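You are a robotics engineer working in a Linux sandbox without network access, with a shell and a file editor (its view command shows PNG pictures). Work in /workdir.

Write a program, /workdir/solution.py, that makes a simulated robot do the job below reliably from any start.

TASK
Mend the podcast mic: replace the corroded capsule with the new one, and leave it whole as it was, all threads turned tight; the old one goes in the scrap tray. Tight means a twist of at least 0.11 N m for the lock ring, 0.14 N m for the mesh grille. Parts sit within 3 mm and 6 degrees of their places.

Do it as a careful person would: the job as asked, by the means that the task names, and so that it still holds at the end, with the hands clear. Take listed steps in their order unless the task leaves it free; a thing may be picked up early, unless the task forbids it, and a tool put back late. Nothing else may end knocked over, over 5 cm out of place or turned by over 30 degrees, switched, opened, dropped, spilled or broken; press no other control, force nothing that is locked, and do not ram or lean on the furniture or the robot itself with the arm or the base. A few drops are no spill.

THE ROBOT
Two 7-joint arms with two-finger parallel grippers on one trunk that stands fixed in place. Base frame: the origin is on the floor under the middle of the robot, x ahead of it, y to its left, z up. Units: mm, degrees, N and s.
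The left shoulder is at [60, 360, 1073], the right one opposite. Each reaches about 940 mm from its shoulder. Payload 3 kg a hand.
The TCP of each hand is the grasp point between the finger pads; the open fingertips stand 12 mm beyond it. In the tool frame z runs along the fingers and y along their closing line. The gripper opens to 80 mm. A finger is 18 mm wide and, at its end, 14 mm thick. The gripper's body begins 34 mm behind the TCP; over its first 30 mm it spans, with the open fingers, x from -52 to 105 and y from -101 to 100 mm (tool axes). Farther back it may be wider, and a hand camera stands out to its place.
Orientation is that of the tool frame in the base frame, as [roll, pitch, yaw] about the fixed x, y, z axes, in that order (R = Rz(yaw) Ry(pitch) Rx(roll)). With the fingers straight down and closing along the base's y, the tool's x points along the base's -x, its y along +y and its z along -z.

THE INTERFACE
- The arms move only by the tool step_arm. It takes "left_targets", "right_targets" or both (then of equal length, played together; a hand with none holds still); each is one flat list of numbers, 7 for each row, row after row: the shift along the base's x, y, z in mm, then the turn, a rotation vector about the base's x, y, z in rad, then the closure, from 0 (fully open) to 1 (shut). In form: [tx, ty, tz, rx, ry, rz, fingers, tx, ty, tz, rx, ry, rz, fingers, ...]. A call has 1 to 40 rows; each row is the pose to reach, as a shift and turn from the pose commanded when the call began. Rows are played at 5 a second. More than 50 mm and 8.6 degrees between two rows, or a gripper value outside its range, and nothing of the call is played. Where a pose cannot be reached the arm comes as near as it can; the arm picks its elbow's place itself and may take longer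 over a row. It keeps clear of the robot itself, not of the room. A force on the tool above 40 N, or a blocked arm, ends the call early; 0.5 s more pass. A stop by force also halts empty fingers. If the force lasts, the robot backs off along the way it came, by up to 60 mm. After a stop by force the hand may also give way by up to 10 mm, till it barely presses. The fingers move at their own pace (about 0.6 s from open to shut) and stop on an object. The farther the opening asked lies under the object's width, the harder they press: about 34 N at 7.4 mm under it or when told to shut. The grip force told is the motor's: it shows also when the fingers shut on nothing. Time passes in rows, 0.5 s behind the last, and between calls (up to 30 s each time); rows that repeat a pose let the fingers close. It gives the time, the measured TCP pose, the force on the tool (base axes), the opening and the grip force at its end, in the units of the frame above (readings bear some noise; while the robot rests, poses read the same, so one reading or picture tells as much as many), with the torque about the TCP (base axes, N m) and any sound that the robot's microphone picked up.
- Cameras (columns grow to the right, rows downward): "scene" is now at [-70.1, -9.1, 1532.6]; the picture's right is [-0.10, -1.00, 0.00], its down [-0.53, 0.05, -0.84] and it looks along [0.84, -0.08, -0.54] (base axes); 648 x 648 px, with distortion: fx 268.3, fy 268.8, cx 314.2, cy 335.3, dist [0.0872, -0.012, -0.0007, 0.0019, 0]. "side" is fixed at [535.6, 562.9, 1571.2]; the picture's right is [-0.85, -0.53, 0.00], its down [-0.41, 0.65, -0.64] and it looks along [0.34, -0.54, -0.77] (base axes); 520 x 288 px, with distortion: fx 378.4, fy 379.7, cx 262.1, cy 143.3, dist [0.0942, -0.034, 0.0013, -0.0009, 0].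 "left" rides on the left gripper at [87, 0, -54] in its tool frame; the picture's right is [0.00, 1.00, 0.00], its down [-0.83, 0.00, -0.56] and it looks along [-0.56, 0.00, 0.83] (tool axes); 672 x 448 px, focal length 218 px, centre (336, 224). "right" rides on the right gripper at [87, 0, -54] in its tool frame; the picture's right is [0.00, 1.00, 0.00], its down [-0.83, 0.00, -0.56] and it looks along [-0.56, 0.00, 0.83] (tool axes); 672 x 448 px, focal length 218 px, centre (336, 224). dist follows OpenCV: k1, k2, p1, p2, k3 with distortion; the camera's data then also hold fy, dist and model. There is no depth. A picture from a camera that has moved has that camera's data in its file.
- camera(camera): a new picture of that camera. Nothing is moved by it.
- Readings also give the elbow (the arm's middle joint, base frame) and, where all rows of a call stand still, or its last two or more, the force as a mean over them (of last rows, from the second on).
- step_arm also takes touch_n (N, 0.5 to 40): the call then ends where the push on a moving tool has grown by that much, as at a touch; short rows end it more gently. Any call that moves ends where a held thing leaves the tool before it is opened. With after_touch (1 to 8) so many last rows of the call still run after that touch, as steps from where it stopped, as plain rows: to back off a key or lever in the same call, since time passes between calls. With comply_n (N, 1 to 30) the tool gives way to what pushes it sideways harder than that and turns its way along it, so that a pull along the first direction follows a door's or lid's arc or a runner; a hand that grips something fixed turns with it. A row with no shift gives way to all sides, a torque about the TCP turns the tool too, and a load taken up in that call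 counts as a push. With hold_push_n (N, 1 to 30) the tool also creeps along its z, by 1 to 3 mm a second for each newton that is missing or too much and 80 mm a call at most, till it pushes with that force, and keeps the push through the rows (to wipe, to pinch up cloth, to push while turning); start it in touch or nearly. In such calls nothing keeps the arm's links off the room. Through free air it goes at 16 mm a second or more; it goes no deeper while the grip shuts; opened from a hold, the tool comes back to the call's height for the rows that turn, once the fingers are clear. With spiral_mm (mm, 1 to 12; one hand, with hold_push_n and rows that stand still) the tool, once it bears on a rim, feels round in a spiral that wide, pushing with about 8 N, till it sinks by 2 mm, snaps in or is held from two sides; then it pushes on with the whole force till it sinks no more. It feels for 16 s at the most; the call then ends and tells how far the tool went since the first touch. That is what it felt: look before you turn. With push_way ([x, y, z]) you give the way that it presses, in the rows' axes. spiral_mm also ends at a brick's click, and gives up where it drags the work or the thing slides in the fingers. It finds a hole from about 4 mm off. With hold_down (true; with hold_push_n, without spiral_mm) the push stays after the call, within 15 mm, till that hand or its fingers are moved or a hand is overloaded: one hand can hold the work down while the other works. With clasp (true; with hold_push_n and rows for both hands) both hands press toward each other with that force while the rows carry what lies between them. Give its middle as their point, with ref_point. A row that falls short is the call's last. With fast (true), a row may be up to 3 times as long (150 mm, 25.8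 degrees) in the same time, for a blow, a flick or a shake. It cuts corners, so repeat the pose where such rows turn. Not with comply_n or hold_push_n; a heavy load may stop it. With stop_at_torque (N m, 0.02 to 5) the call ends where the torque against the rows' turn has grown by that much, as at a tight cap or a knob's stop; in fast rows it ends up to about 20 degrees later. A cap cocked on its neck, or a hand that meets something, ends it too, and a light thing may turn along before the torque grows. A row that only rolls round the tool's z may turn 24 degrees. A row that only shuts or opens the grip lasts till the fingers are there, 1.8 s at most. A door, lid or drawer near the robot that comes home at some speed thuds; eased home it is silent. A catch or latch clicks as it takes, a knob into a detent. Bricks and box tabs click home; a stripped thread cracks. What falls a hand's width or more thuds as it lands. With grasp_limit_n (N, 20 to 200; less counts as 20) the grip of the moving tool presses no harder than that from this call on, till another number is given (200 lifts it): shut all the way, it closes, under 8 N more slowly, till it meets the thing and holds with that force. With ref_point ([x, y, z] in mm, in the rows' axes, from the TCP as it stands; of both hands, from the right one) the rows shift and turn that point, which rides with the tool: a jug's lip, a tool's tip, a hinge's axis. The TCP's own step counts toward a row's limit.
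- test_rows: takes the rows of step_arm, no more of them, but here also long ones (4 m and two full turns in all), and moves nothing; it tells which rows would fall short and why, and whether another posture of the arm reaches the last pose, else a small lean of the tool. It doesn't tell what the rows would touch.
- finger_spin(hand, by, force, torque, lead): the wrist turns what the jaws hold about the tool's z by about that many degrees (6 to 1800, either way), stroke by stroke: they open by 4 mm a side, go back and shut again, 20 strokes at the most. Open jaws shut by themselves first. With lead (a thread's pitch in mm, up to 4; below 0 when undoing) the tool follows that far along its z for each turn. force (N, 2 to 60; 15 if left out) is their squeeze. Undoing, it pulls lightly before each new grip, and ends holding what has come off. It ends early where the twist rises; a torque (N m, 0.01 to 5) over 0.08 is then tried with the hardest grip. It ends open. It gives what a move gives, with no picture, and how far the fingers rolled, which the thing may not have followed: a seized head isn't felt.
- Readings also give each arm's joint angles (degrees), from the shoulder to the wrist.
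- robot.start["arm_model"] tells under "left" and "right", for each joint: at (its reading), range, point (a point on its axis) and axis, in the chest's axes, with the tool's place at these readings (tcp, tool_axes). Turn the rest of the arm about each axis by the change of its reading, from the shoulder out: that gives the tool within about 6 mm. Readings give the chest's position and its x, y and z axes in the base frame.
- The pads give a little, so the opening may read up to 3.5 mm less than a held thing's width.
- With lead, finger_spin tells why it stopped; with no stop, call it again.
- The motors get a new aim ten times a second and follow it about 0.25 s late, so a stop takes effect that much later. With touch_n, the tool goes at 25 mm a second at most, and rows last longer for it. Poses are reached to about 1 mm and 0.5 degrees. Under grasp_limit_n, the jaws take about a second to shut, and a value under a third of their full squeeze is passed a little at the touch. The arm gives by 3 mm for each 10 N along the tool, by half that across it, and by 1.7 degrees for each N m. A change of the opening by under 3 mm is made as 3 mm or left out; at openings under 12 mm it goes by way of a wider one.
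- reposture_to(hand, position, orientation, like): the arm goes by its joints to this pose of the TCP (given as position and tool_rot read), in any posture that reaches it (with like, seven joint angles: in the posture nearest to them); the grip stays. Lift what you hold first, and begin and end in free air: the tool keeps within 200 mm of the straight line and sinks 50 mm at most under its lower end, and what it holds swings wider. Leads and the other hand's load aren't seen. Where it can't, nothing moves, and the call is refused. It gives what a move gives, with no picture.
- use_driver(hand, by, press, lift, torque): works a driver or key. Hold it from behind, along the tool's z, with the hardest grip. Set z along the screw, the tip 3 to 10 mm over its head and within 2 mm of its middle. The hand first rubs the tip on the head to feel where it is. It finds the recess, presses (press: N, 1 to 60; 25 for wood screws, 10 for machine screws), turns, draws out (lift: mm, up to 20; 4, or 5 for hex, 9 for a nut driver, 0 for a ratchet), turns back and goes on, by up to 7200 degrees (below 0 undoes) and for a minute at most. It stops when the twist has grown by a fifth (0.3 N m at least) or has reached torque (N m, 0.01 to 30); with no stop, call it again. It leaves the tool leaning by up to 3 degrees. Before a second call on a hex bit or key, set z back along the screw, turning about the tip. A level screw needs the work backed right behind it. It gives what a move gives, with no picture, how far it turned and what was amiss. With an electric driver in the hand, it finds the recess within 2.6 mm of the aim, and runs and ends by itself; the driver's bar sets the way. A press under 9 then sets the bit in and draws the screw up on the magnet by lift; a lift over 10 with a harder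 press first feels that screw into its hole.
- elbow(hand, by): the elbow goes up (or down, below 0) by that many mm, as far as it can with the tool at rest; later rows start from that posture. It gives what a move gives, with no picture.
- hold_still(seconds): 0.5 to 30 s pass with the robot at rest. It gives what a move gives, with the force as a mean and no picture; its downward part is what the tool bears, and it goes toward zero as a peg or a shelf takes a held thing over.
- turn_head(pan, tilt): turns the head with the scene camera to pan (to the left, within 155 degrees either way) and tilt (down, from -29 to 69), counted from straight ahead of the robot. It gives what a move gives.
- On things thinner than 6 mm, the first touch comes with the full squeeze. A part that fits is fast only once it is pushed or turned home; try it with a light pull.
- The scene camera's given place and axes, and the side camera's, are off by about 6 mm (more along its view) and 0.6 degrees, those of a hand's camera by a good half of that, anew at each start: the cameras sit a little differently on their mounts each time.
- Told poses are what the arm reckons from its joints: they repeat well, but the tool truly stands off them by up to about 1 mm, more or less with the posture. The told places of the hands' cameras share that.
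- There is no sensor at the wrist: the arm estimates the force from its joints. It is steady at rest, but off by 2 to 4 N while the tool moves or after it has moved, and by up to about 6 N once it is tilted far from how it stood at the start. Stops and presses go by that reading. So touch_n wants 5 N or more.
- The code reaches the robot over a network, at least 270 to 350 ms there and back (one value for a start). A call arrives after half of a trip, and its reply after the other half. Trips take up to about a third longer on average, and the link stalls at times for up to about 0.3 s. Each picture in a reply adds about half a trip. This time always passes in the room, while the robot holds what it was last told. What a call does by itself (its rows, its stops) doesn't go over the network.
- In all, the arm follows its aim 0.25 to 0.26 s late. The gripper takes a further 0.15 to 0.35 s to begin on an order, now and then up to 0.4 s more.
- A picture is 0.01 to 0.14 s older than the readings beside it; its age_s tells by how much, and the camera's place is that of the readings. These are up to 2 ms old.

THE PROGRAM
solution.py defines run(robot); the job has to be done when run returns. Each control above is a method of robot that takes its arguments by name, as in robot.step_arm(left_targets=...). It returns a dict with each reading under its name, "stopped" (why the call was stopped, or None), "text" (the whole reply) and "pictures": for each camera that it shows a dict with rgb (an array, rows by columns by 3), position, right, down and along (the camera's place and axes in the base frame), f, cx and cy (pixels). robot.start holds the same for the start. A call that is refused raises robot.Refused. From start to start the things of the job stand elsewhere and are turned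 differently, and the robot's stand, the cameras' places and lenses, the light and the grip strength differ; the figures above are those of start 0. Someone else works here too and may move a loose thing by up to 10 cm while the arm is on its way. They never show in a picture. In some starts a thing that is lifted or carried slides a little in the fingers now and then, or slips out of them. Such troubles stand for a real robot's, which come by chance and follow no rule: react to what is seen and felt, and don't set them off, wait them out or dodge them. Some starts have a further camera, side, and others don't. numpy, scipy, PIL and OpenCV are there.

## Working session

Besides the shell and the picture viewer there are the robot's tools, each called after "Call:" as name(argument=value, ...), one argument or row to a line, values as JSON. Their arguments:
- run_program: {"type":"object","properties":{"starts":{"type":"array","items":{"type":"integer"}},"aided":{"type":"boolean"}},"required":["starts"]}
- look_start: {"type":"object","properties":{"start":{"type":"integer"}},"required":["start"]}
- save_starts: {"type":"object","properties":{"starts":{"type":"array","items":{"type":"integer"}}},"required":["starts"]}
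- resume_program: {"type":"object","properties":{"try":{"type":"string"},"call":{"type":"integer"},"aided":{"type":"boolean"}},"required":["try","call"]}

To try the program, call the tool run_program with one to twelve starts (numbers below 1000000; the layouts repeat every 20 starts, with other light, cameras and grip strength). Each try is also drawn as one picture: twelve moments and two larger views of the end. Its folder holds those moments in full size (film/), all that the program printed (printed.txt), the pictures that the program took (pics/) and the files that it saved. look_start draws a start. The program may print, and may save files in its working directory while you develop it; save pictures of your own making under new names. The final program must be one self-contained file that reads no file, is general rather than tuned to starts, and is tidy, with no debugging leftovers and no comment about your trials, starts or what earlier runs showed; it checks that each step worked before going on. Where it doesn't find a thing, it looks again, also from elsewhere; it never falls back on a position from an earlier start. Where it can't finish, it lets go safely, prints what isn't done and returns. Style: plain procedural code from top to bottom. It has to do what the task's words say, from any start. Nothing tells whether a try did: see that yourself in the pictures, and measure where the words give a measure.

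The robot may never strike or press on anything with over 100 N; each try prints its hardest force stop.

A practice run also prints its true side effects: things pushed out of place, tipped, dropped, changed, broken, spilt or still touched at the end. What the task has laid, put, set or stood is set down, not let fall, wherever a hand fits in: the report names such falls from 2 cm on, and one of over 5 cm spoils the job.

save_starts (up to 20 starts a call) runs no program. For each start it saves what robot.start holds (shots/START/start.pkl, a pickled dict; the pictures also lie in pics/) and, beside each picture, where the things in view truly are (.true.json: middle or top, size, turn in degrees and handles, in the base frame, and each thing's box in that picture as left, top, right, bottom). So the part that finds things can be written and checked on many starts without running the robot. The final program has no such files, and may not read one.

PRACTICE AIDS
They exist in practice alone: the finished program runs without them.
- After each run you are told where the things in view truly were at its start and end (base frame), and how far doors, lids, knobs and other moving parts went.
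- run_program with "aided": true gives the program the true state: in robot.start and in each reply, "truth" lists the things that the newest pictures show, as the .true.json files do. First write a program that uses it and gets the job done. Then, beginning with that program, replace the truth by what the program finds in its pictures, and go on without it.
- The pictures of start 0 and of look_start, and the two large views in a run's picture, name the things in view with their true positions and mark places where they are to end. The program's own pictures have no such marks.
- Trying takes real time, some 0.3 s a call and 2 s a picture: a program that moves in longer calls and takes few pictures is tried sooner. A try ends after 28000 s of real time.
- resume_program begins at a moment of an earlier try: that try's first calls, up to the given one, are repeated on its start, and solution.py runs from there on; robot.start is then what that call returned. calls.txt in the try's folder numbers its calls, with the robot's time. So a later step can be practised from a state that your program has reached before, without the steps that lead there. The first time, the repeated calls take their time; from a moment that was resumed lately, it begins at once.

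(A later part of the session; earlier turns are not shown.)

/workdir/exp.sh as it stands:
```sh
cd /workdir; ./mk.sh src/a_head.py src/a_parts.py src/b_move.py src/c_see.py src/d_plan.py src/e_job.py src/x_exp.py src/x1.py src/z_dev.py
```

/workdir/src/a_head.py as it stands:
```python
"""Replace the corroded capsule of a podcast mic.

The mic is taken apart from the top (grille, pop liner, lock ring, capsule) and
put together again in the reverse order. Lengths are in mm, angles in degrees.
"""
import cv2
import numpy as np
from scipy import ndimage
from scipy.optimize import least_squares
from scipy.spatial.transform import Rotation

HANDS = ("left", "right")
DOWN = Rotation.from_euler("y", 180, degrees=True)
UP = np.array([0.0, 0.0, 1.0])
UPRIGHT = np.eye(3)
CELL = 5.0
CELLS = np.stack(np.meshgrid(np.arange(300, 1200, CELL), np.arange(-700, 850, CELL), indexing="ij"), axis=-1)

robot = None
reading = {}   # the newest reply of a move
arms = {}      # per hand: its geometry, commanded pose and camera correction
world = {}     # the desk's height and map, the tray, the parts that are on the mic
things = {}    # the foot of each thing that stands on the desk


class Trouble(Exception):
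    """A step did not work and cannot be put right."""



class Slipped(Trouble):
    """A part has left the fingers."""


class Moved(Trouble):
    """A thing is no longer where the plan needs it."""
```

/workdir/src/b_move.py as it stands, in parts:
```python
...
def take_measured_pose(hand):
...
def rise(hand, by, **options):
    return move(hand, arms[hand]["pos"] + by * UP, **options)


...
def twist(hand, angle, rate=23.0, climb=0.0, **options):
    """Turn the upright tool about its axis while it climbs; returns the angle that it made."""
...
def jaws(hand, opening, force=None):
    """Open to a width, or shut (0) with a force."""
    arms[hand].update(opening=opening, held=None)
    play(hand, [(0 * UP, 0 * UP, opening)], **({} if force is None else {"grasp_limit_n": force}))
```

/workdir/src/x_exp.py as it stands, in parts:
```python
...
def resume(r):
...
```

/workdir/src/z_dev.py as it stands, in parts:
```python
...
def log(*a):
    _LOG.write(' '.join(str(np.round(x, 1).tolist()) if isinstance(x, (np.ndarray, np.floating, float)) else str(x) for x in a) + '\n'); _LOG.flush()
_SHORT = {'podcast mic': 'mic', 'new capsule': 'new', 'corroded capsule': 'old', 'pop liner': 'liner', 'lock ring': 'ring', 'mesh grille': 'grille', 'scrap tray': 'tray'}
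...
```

```bash
cd /workdir; cut -c1-600 runs/028_start1/log.txt
```

```text
#1 cam0 l  {'mic': [818, 182, 768, -114, 0], 'liner': [818, 182, 818, -113, 0], 'ring': [818, 182, 797, -177, 0], 'grille': [818, 182, 809, 111, 0], 'old': [810, -33, 761, -128, 0], 'tray': [810, -30, 754, -90, 0]}
    start yaw -118.1 Mz -0.0 F [-1.2, -0.7, 3.3] gap 46.4 mic -114.0 [818.0, 182.0, 768.0] gr 111.0 [818.0, 182.0, 809.0] rel 225.0
#2 582.8  l [817.5, 181.8, 835.7] [180.0, -0.1, 176.6] F [-1.1, 0.2, 1.3] Mz -0.0 gap 70.1 0.0 j 0 59 9 {'hand': 'left', 'by': 300, 'force': 30, 'torque': 0.25, 'lead': 1} ['fingers rolled: 112.0', 'strokes: 3', 'stopped: the twist at the wrist rose to the torque asked for']
    ['fingers rolled: 112.0', 'strokes: 3', 'stopped: the twist at the wrist rose to the torque asked for'] the twist at the wrist rose to the torque asked for
#3 cam1 l  
    0 yaw 176.6 Mz -0.0 F [-1.1, 0.2, 1.3] gap 70.1 mic -126.0 [817.0, 182.0, 768.0] gr -19.0 [817.0, 182.0, 808.0] rel 107.0
#4 596.0  l [817.5, 182.3, 835.4] [-179.9, -0.1, 169.3] F [-1.4, 0.2, 0.1] Mz -0.0 gap 70.1 0.0 j 1 59 2 {'hand': 'left', 'by': 300, 'force': 30, 'torque': 0.25, 'lead': 1} ['fingers rolled: 1.0', 'strokes: 2', 'stopped: the twist at the wrist rose to the torque asked for']
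    ['fingers rolled: 1.0', 'strokes: 2', 'stopped: the twist at the wrist rose to the torque asked for'] the twist at the wrist rose to the torque asked for
#5 cam2 l  
    1 yaw 169.3 Mz -0.0 F [-1.4, 0.2, 0.1] gap 70.1 mic -133.0 [817.0, 182.0, 768.0] gr -26.0 [817.0, 182.0, 808.0] rel 107.0
#6 609.0  l [817.4, 182.2, 835.1] [-179.9, -0.1, 160.6] F [-2.4, -1.5, 0.8] Mz 0.0 gap 70.1 0.1 j 2 59 -5 {'hand': 'left', 'by': 300, 'force': 30, 'torque': 0.25, 'lead': 1} ['fingers rolled: 2.0', 'strokes: 2', 'stopped: the twist at the wrist rose to the torque asked for']
    ['fingers rolled: 2.0', 'strokes: 2', 'stopped: the twist at the wrist rose to the torque asked for'] the twist at the wrist rose to the torque asked for
#7 cam3 l  
    2 yaw 160.6 Mz 0.0 F [-2.4, -1.5, 0.8] gap 70.1 mic -141.0 [817.0, 182.0, 768.0] gr -34.0 [817.0, 182.0, 808.0] rel 107.0
```

```bash
cd /workdir; cat > src/x1.py <<'E'

def run(r):
    resume(r); h='right'; part='ring'
    arms[h]['opening']=0
    def st(tag):
        rr = robot.camera(camera=h)
        T={_SHORT[t['name']]:t for t in rr['truth'] if t['name'] in _SHORT}
        log('   ', tag, 'yaw', reading[h+'_tool_rot'][2], 'Mz', reading[h+'_moment'][2], 'F', reading[h+'_ft_force'], 'gap', reading[h+'_finger_gap'], 'mic', T['mic']['yaw'], T['mic']['centre'], 'gr', T[part]['yaw'], T[part]['centre'], 'rel', (T[part]['yaw']-T['mic']['yaw'])%360)
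    st('start')
    for k in range(4):
        reading.update(robot.finger_spin(hand=h, by=500, force=30, torque=0.18, lead=1)); log('   ', reading['text'].split('\n')[-3:], reading['stopped']); st(k)
E
./exp.sh
```

```text
(no output)
```

Call:
resume_program(
  try="025_start7",
  call=253,
  aided=true,
)

```text
start 7: the program ran to its end; ended at 599 s after 9 calls; force stops 0; side effects: none; picture: runs/029_start7/film.png
truly, at the start (base frame, mm): podcast mic middle [809.0, -107.0, 768.0], turned -126.0 degrees; new capsule middle [807.0, 79.0, 757.0], turned -21.0 degrees; pop liner middle [809.0, -107.0, 816.0], turned -126.0 degrees; mesh grille middle [809.0, -107.0, 808.0], turned -126.0 degrees; pod scrap top [810.0, -280.0, 744.0], turned -90.0 degrees; cream keycap middle [675.0, 260.0, 746.0], turned -90.0 degrees; pink keycap middle [700.0, 212.0, 746.0], turned -90.0 degrees; pink keycap middle [725.0, 260.0, 746.0], turned -90.0 degrees; black knob middle [670.0, 365.0, 748.0], turned -90.0 degrees; cream keycap middle [750.0, 212.0, 746.0], turned -90.0 degrees; cream keycap middle [775.0, 260.0, 746.0], turned -90.0 degrees; black knob middle [670.0, 420.0, 748.0], turned -90.0 degrees; cream keycap middle [800.0, 212.0, 746.0], turned -90.0 degrees; scrap tray middle [810.0, -280.0, 754.0], turned -90.0 degrees; teal keycap middle [825.0, 260.0, 746.0], turned -90.0 degrees
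truly, at the end (base frame, mm): podcast mic middle [800.0, -107.0, 768.0], turned -119.0 degrees; new capsule middle [800.0, -107.0, 803.0], turned -76.0 degrees; pop liner middle [714.0, 3.0, 754.0], turned -61.0 degrees; lock ring middle [800.0, -107.0, 795.0], turned 7.0 degrees; mesh grille middle [676.0, -174.0, 770.0], turned -177.0 degrees; corroded capsule middle [808.0, -279.0, 761.0], turned -115.0 degrees; pod scrap top [810.0, -280.0, 744.0], turned -90.0 degrees; scrap tray middle [810.0, -280.0, 754.0], turned -90.0 degrees; microphone leaflet middle [1017.0, -132.0, 873.0], turned -92.0 degrees; cream keycap middle [800.0, 212.0, 746.0], turned -90.0 degrees; cream keycap middle [750.0, 212.0, 746.0], turned -90.0 degrees; pink keycap middle [700.0, 212.0, 746.0], turned -90.0 degrees; black knob middle [670.0, 420.0, 748.0], turned -90.0 degrees; black knob middle [670.0, 365.0, 748.0], turned -90.0 degrees; cream keycap middle [775.0, 260.0, 746.0], turned -90.0 degrees; teal keycap middle [825.0, 260.0, 746.0], turned -90.0 degrees
```

```bash
cd /workdir; cut -c1-400 runs/029_start7/log.txt
```

```text
#1 cam0 r  {'mic': [800, -106, 768, -104, 0], 'new': [800, -106, 803, -61, 0], 'liner': [714, 3, 754, -61, 0], 'ring': [800, -106, 798, 20, 0], 'grille': [676, -174, 770, -177, 0], 'old': [808, -279, 761, -115, 0], 'tray': [810, -280, 754, -90, 0]}
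    start yaw 3.7 Mz 0.1 F [-0.9, -1.5, 3.1] gap 35.5 mic -104.0 [800.0, -106.0, 768.0] gr 20.0 [800.0, -106.0, 798.0] rel 124.0
#2 523.6  r [799.8, -106.1, 804.1] [-179.4, 0.3, -136.6] F [0.8, -1.8, -0.8] Mz -0.0 gap 54.4 0.1 j 8 56 -20 {'hand': 'right', 'by': 500, 'force': 30, 'torque': 0.18, 'lead': 1} ['fingers rolled: 500.0', 'strokes: 4']
    ['head pan, tilt: [-5.7, 32.7]', 'fingers rolled: 500.0', 'strokes: 4'] None
#3 cam1 r  
    0 yaw -136.6 Mz -0.0 F [0.8, -1.8, -0.8] gap 54.4 mic -104.0 [800.0, -106.0, 768.0] gr -121.0 [800.0, -106.0, 797.0] rel 343.0
#4 567.8  r [799.8, -106.3, 802.6] [-179.5, -0.2, -97.1] F [-0.3, -2.1, -0.5] Mz -0.0 gap 54.4 0.1 j 14 55 -58 {'hand': 'right', 'by': 500, 'force': 30, 'torque': 0.18, 'lead': 1} ['fingers rolled: 500.0', 'strokes: 5']
    ['head pan, tilt: [-5.7, 32.7]', 'fingers rolled: 500.0', 'strokes: 5'] None
#5 cam2 r  
    1 yaw -97.1 Mz -0.0 F [-0.3, -2.1, -0.5] gap 54.4 mic -104.0 [800.0, -106.0, 768.0] gr 98.0 [800.0, -106.0, 796.0] rel 202.0
#6 584.5  r [799.2, -106.8, 802.3] [-179.7, 0.4, 178.5] F [-2.1, -2.0, 0.9] Mz 0.1 gap 54.4 0.0 j 0 56 21 {'hand': 'right', 'by': 500, 'force': 30, 'torque': 0.18, 'lead': 1} ['fingers rolled: 64.0', 'strokes: 3', 'stopped: the twist at the wrist rose to the torque asked for']
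    ['fingers rolled: 64.0', 'strokes: 3', 'stopped: the twist at the wrist rose to the torque asked for'] the twist at the wrist rose to the torque asked for
#7 cam3 r  
    2 yaw 178.5 Mz 0.1 F [-2.1, -2.0, 0.9] gap 54.4 mic -114.0 [800.0, -107.0, 768.0] gr 12.0 [800.0, -107.0, 795.0] rel 126.0
#8 598.4  r [799.2, -106.9, 802.3] [-179.9, 0.4, 172.8] F [-0.1, -2.2, -0.5] Mz 0.1 gap 54.4 0.1 j 0 56 26 {'hand': 'right', 'by': 500, 'force': 30, 'torque': 0.18, 'lead': 1} ['fingers rolled: 2.0', 'strokes: 2', 'stopped: the twist at the wrist rose to the torque asked for']
    ['fingers rolled: 2.0', 'strokes: 2', 'stopped: the twist at the wrist rose to the torque asked for'] the twist at the wrist rose to the torque asked for
#9 cam4 r  
    3 yaw 172.8 Mz 0.1 F [-0.1, -2.2, -0.5] gap 54.4 mic -119.0 [800.0, -107.0, 768.0] gr 7.0 [800.0, -107.0, 795.0] rel 126.0
```

```bash
cd /workdir; grep -l finger_spin runs/*/solution.py; for d in $(grep -l finger_spin runs/*/solution.py | head -3); do grep -n finger_spin $d; done; grep -h -i "rolled\|spin" runs/0[01]*/printed.txt runs/0[01]*/log.txt 2>/dev/null | cut -c1-300 | head -20
```

```text
runs/005_start3/solution.py
runs/006_start3/solution.py
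runs/007_start3/solution.py
runs/008_start3/solution.py
runs/009_start3/solution.py
runs/010_start3/solution.py
runs/011_start3/solution.py
runs/012_start3/solution.py
runs/013_start3/solution.py
runs/014_start3/solution.py
runs/015_start3/solution.py
runs/016_start3/solution.py
runs/017_start3/solution.py
runs/018_start3/solution.py
runs/028_start1/solution.py
runs/029_start7/solution.py
58:    r = note(S['robot'].finger_spin(hand=hand, **kw))
58:    r = note(S['robot'].finger_spin(hand=hand, **kw))
58:    r = note(S['robot'].finger_spin(hand=hand, **kw))
[12.8] spin {'by': -90, 'force': 30, 'lead': -1.5} l p=[678.3, 37.4, 828.0] r=[180.0, -0.1, -90.1] F=[-1.0, -0.4, 1.0] M=[0.0, -0.14, 0.03] gap=71.1 g=0.0 stop=None ['fingers rolled: -90.0', 'strokes: 2']
[48.9] spin {'by': -360, 'force': 30, 'lead': -1.5} l p=[678.2, 37.1, 829.2] r=[-180.0, -0.4, -89.9] F=[-0.9, -0.5, 0.4] M=[0.09, -0.13, -0.13] gap=71.1 g=0.1 stop=None ['fingers rolled: -360.0', 'strokes: 3']
[112.2] spin {'by': -1080, 'force': 30, 'lead': -1.5} l p=[678.9, 37.8, 836.1] r=[-179.5, 0.3, -89.5] F=[-0.3, -0.3, 0.5] M=[-0.04, -0.1, -0.07] gap=46.4 g=27.6 stop=it has come off its thread and is still held ['fingers rolled: -720.0', 'strokes: 5', 'stopped: it has come off its thread and is stil
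[80.7] spin {'by': -1500, 'force': 30, 'lead': -1.5} l p=[677.8, 37.7, 840.2] r=[179.9, -0.6, -88.9] F=[0.1, -1.6, -0.7] M=[0.28, 0.02, 0.11] gap=70.1 g=0.1 ['fingers rolled: -811.0', 'strokes: 6']
[113.9] spin {'by': -1500, 'force': 30, 'lead': -1.5} l p=[677.8, 38.0, 845.7] r=[-179.6, -0.6, -88.4] F=[-0.4, -0.1, -1.1] M=[-0.04, 0.01, -0.06] gap=46.2 g=28.0 ['fingers rolled: -360.0', 'strokes: 3', 'stopped: it has come off its thread and is still held']
[234.3] spin {'by': -720, 'force': 30, 'lead': -1.0} l p=[677.7, 38.0, 803.4] F=[0.4, -1.0, 0.2] M=[0.15, 0.11, 0.01] gap=55.5 g=0.0 ['fingers rolled: -720.0', 'strokes: 6']
[271.7] spin {'by': -720, 'force': 30, 'lead': -1.0} l p=[677.8, 37.8, 810.5] F=[-0.2, -1.0, 0.1] M=[0.07, -0.07, 0.07] gap=35.5 g=27.7 ['fingers rolled: -450.0', 'strokes: 4', 'stopped: it has come off its thread and is still held']
[390.0] spin {'by': 720, 'force': 20, 'lead': 1.0, 'torque': 0.2} l p=[677.7, 37.7, 803.2] F=[-0.2, -1.1, 0.0] M=[0.16, -0.06, 0.02] gap=54.5 g=0.1 ['fingers rolled: 720.0', 'strokes: 5']
[428.7] spin {'by': 720, 'force': 20, 'lead': 1.0, 'torque': 0.2} l p=[677.6, 37.7, 802.8] F=[-0.9, -2.0, 1.0] M=[0.17, -0.11, -0.11] gap=54.5 g=0.2 ['fingers rolled: 346.0', 'strokes: 4', 'stopped: the twist at the wrist rose to the torque asked for']
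```

```bash
cd /workdir; cat > src/x1.py <<'E'

def run(r):
    resume(r); h='right'; part='ring'
    arms[h]['opening']=0
    def st(tag):
        rr = robot.camera(camera=h)
        T={_SHORT[t['name']]:t for t in rr['truth'] if t['name'] in _SHORT}
        log('   ', tag, 'yaw', reading[h+'_tool_rot'][2], 'Mz', reading[h+'_moment'][2], 'F', reading[h+'_ft_force'], 'gap', reading[h+'_finger_gap'], 'mic', T['mic']['yaw'], T['mic']['centre'], 'gr', T[part]['yaw'], T[part]['centre'], 'rel', (T[part]['yaw']-T['mic']['yaw'])%360)
    st('start')
    reading.update(robot.finger_spin(hand=h, by=1040, force=30, torque=0.18, lead=1)); log('   ', reading['text'].split('\n')[-3:], reading['stopped']); st('a')
    for k in range(2):
        take_measured_pose(h)
        jaws(h, 0, 30); rise(h, -6, step=2); st('pressed')
        reading.update(robot.finger_spin(hand=h, by=80, force=30, torque=0.18, lead=1)); log('   ', reading['text'].split('\n')[-3:], reading['stopped']); st(k)
E
./exp.sh
```

```text
(no output)
```

Call:
resume_program(
  try="025_start7",
  call=253,
  aided=true,
)

```text
start 7: the program ran to its end; ended at 598 s after 13 calls; force stops 0; side effects: none; picture: runs/030_start7/film.png
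truly, at the start (base frame, mm): podcast mic middle [809.0, -107.0, 768.0], turned -126.0 degrees; new capsule middle [807.0, 79.0, 757.0], turned -21.0 degrees; pop liner middle [809.0, -107.0, 816.0], turned -126.0 degrees; mesh grille middle [809.0, -107.0, 808.0], turned -126.0 degrees; pod scrap top [810.0, -280.0, 744.0], turned -90.0 degrees; cream keycap middle [675.0, 260.0, 746.0], turned -90.0 degrees; pink keycap middle [700.0, 212.0, 746.0], turned -90.0 degrees; pink keycap middle [725.0, 260.0, 746.0], turned -90.0 degrees; black knob middle [670.0, 365.0, 748.0], turned -90.0 degrees; cream keycap middle [750.0, 212.0, 746.0], turned -90.0 degrees; cream keycap middle [775.0, 260.0, 746.0], turned -90.0 degrees; black knob middle [670.0, 420.0, 748.0], turned -90.0 degrees; cream keycap middle [800.0, 212.0, 746.0], turned -90.0 degrees; scrap tray middle [810.0, -280.0, 754.0], turned -90.0 degrees; teal keycap middle [825.0, 260.0, 746.0], turned -90.0 degrees
truly, at the end (base frame, mm): podcast mic middle [800.0, -106.0, 768.0], turned -107.0 degrees; new capsule middle [800.0, -106.0, 803.0], turned -64.0 degrees; pop liner middle [714.0, 3.0, 754.0], turned -61.0 degrees; lock ring middle [800.0, -106.0, 795.0], turned 18.0 degrees; mesh grille middle [676.0, -174.0, 770.0], turned -177.0 degrees; corroded capsule middle [808.0, -279.0, 761.0], turned -115.0 degrees; pod scrap top [810.0, -280.0, 744.0], turned -90.0 degrees; scrap tray middle [810.0, -280.0, 754.0], turned -90.0 degrees; microphone leaflet middle [1017.0, -132.0, 873.0], turned -92.0 degrees; cream keycap middle [800.0, 212.0, 746.0], turned -90.0 degrees; cream keycap middle [750.0, 212.0, 746.0], turned -90.0 degrees; pink keycap middle [700.0, 212.0, 746.0], turned -90.0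 degrees; black knob middle [670.0, 420.0, 748.0], turned -90.0 degrees; black knob middle [670.0, 365.0, 748.0], turned -90.0 degrees; teal keycap middle [825.0, 260.0, 746.0], turned -90.0 degrees; cream keycap middle [775.0, 260.0, 746.0], turned -90.0 degrees
```

```bash
cd /workdir; cut -c1-330 runs/030_start7/log.txt
```

```text
#1 cam0 r  {'mic': [800, -106, 768, -104, 0], 'new': [800, -106, 803, -61, 0], 'liner': [714, 3, 754, -61, 0], 'ring': [800, -106, 798, 20, 0], 'grille': [676, -174, 770, -177, 0], 'old': [808, -279, 761, -115, 0], 'tray': [810, -280, 754, -90, 0]}
    start yaw 3.7 Mz 0.1 F [-0.9, -1.5, 3.1] gap 35.5 mic -104.0 [800.0, -106.0, 768.0] gr 20.0 [800.0, -106.0, 798.0] rel 124.0
#2 560.4  r [800.7, -106.1, 802.9] [-179.6, 0.1, -138.0] F [0.2, -1.4, -0.2] Mz 0.1 gap 54.4 0.1 j 7 55 -19 {'hand': 'right', 'by': 1040, 'force': 30, 'torque': 0.18, 'lead': 1} ['fingers rolled: 1040.0', 'strokes: 7']
    ['head pan, tilt: [-5.7, 32.7]', 'fingers rolled: 1040.0', 'strokes: 7'] None
#3 cam1 r  
    a yaw -138.0 Mz 0.1 F [0.2, -1.4, -0.2] gap 54.4 mic -104.0 [800.0, -106.0, 768.0] gr 57.0 [800.0, -106.0, 795.0] rel 161.0
#4 563.5 jaws r [800.6, -106.1, 802.9] [-179.6, 0.2, -138.1] F [-0.4, -1.7, -0.1] Mz 0.1 gap 35.5 25.8 j 7 55 -19 {'grasp_limit_n': 30} 
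#5 565.2 rise r [800.7, -106.1, 802.9] [-179.8, 0.2, -138.1] F [-7.6, -4.4, 10.4] Mz 0.2 gap 35.5 25.6 j 7 55 -19  
#6 cam2 r  
    pressed yaw -138.1 Mz 0.2 F [-7.6, -4.4, 10.4] gap 35.5 mic -104.0 [800.0, -106.0, 768.0] gr 57.0 [800.0, -106.0, 795.0] rel 161.0
#7 579.4  r [800.6, -106.0, 802.8] [-179.7, 0.0, -170.7] F [-0.5, -0.4, -0.6] Mz 0.0 gap 54.4 0.1 j 2 55 10 {'hand': 'right', 'by': 80, 'force': 30, 'torque': 0.18, 'lead': 1} ['fingers rolled: 22.0', 'strokes: 2', 'stopped: the twist at the wrist rose to the torque asked for']
    ['fingers rolled: 22.0', 'strokes: 2', 'stopped: the twist at the wrist rose to the torque asked for'] the twist at the wrist rose to the torque asked for
#8 cam3 r  
    0 yaw -170.7 Mz 0.0 F [-0.5, -0.4, -0.6] gap 54.4 mic -104.0 [800.0, -106.0, 768.0] gr 24.0 [800.0, -106.0, 795.0] rel 128.0
#9 582.4 jaws r [800.6, -106.0, 802.8] [-179.7, 0.0, -170.7] F [-0.4, -0.2, -0.5] Mz 0.0 gap 35.5 25.5 j 2 55 10 {'grasp_limit_n': 30} 
#10 584.1 rise r [800.6, -106.0, 802.8] [-179.9, 0.1, -170.7] F [-5.5, -2.0, 9.3] Mz 0.0 gap 35.5 25.6 j 2 55 10  
#11 cam4 r  
    pressed yaw -170.7 Mz 0.0 F [-5.5, -2.0, 9.3] gap 35.5 mic -104.0 [800.0, -106.0, 768.0] gr 24.0 [800.0, -106.0, 795.0] rel 128.0
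#12 597.4  r [800.5, -105.8, 802.9] [179.9, -0.1, -175.3] F [0.0, -1.4, 1.1] Mz 0.1 gap 54.4 0.0 j 2 55 14 {'hand': 'right', 'by': 80, 'force': 30, 'torque': 0.18, 'lead': 1} ['fingers rolled: 2.0', 'strokes: 2', 'stopped: the twist at the wrist rose to the torque asked for']
    ['fingers rolled: 2.0', 'strokes: 2', 'stopped: the twist at the wrist rose to the torque asked for'] the twist at the wrist rose to the torque asked for
#13 cam5 r  
    1 yaw -175.3 Mz 0.1 F [0.0, -1.4, 1.1] gap 54.4 mic -107.0 [800.0, -106.0, 768.0] gr 18.0 [800.0, -106.0, 795.0] rel 125.0
```

```bash
cd /workdir; cat > src/x1.py <<'E'

def run(r):
    resume(r); h='right'; part='ring'
    arms[h]['opening']=0
    def st(tag):
        rr = robot.camera(camera=h)
        T={_SHORT[t['name']]:t for t in rr['truth'] if t['name'] in _SHORT}
        log('   ', tag, 'yaw', reading[h+'_tool_rot'][2], 'Mz', reading[h+'_moment'][2], 'F', reading[h+'_ft_force'], 'gap', reading[h+'_finger_gap'], 'mic', T['mic']['yaw'], T['mic']['centre'], 'gr', T[part]['yaw'], T[part]['centre'], 'rel', (T[part]['yaw']-T['mic']['yaw'])%360)
    st('start')
    for k,(tq,pr) in enumerate(((0.24,0),(0.3,0),(0.3,6),(0.4,0))):
        take_measured_pose(h)
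        jaws(h, 0, 30); rise(h, -pr, step=2)
        reading.update(robot.finger_spin(hand=h, by=40, force=30, torque=tq, lead=1)); log('   ', tq, pr, reading['text'].split('\n')[-3:], reading['stopped']); st(k)
    take_measured_pose(h)
    jaws(h, 0, 30); rise(h, -8, step=2); twist(h, 35, rate=4); rise(h, 8, step=2); st('loose')
    for k in range(3):
        reading.update(robot.finger_spin(hand=h, by=-1400, force=30, lead=-1)); log('   ', reading['text'].split('\n')[-3:], reading['stopped'], [k for k in reading if 'left' not in k and 'right' not in k]); st(k)
        if reading['stopped']: break
E
./exp.sh
```

```text
(no output)
```

Call:
resume_program(
  try="025_start7",
  call=280,
  aided=true,
)

```text
start 7: the program ran to its end; ended at 740 s after 26 calls; force stops 0; side effects: pod ring is still touched; picture: runs/031_start7/film.png
truly, at the start (base frame, mm): podcast mic middle [809.0, -107.0, 768.0], turned -126.0 degrees; new capsule middle [807.0, 79.0, 757.0], turned -21.0 degrees; pop liner middle [809.0, -107.0, 816.0], turned -126.0 degrees; mesh grille middle [809.0, -107.0, 808.0], turned -126.0 degrees; pod scrap top [810.0, -280.0, 744.0], turned -90.0 degrees; cream keycap middle [675.0, 260.0, 746.0], turned -90.0 degrees; pink keycap middle [700.0, 212.0, 746.0], turned -90.0 degrees; pink keycap middle [725.0, 260.0, 746.0], turned -90.0 degrees; black knob middle [670.0, 365.0, 748.0], turned -90.0 degrees; cream keycap middle [750.0, 212.0, 746.0], turned -90.0 degrees; cream keycap middle [775.0, 260.0, 746.0], turned -90.0 degrees; black knob middle [670.0, 420.0, 748.0], turned -90.0 degrees; cream keycap middle [800.0, 212.0, 746.0], turned -90.0 degrees; scrap tray middle [810.0, -280.0, 754.0], turned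 -90.0 degrees; teal keycap middle [825.0, 260.0, 746.0], turned -90.0 degrees
truly, at the end (base frame, mm): podcast mic middle [799.0, -107.0, 768.0], turned -175.0 degrees; new capsule middle [799.0, -107.0, 803.0], turned -132.0 degrees; pop liner middle [714.0, 3.0, 754.0], turned -61.0 degrees; lock ring middle [799.0, -108.0, 804.0], turned -8.0 degrees; mesh grille middle [676.0, -174.0, 770.0], turned -177.0 degrees; corroded capsule middle [808.0, -279.0, 761.0], turned -115.0 degrees; pod scrap top [810.0, -280.0, 744.0], turned -90.0 degrees; scrap tray middle [810.0, -280.0, 754.0], turned -90.0 degrees; microphone leaflet middle [1017.0, -132.0, 873.0], turned -92.0 degrees; cream keycap middle [800.0, 212.0, 746.0], turned -90.0 degrees; cream keycap middle [750.0, 212.0, 746.0], turned -90.0 degrees; pink keycap middle [700.0, 212.0, 746.0], turned -90.0 degrees; black knob middle [670.0, 420.0, 748.0], turned -90.0 degrees; black knob middle [670.0, 365.0, 748.0], turned -90.0 degrees; cream keycap middle [775.0, 260.0, 746.0], turned -90.0 degrees; teal keycap middle [825.0, 260.0, 746.0], turned -90.0 degrees
```

```bash
cd /workdir; grep '^  ' runs/031_start7/log.txt | cut -c1-430
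```

```text
    start yaw -112.0 Mz 0.0 F [2.1, -2.7, 0.0] gap 51.4 mic -103.0 [800.0, -106.0, 768.0] gr 23.0 [800.0, -106.0, 795.0] rel 126.0
    0.2 0 ['fingers rolled: 2.0', 'strokes: 2', 'stopped: the twist at the wrist rose to the torque asked for'] the twist at the wrist rose to the torque asked for
    0 yaw -121.9 Mz 0.0 F [2.1, -1.7, 0.6] gap 54.4 mic -111.0 [801.0, -106.0, 768.0] gr 12.0 [801.0, -106.0, 795.0] rel 123.0
    0.3 0 ['fingers rolled: 2.0', 'strokes: 2', 'stopped: the twist at the wrist rose to the torque asked for'] the twist at the wrist rose to the torque asked for
    1 yaw -136.1 Mz 0.1 F [-0.1, -1.6, -1.1] gap 54.4 mic -128.0 [800.0, -106.0, 768.0] gr -1.0 [800.0, -106.0, 795.0] rel 127.0
    0.3 6 ['fingers rolled: 2.0', 'strokes: 2', 'stopped: the twist at the wrist rose to the torque asked for'] the twist at the wrist rose to the torque asked for
    2 yaw -149.2 Mz 0.2 F [1.1, 0.1, -1.9] gap 54.4 mic -139.0 [800.0, -107.0, 768.0] gr -14.0 [800.0, -107.0, 795.0] rel 125.0
    0.4 0 ['head pan, tilt: [-5.7, 32.7]', 'fingers rolled: 40.0', 'strokes: 1'] None
    3 yaw 170.7 Mz 0.0 F [-0.2, -1.3, -1.0] gap 54.4 mic -175.0 [800.0, -106.0, 768.0] gr -53.0 [800.0, -106.0, 795.0] rel 122.0
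    loose yaw -154.3 Mz 0.1 F [0.6, -0.2, -1.9] gap 35.5 mic -175.0 [800.0, -106.0, 768.0] gr -18.0 [800.0, -106.0, 795.0] rel 157.0
    ['head pan, tilt: [-5.7, 32.7]', 'fingers rolled: -910.0', 'strokes: 6'] None ['stopped', 'text', 'time_s', 'chest position', 'chest axes', 'head pan, tilt', 'truth', 'pictures', 'arm_model', 'fingers rolled', 'strokes']
    0 yaw 36.7 Mz -0.0 F [2.5, -1.0, -0.6] gap 54.4 mic -175.0 [799.0, -107.0, 768.0] gr 172.0 [799.0, -107.0, 798.0] rel 347.0
    ['fingers rolled: -180.0', 'strokes: 2', 'stopped: it has come off its thread and is still held'] it has come off its thread and is still held ['stopped', 'text', 'time_s', 'chest position', 'chest axes', 'head pan, tilt', 'truth', 'pictures', 'arm_model', 'fingers rolled', 'strokes']
    1 yaw 36.9 Mz -0.0 F [0.5, -0.6, -3.0] gap 35.5 mic -175.0 [799.0, -107.0, 768.0] gr -8.0 [799.0, -108.0, 804.0] rel 167.0
```

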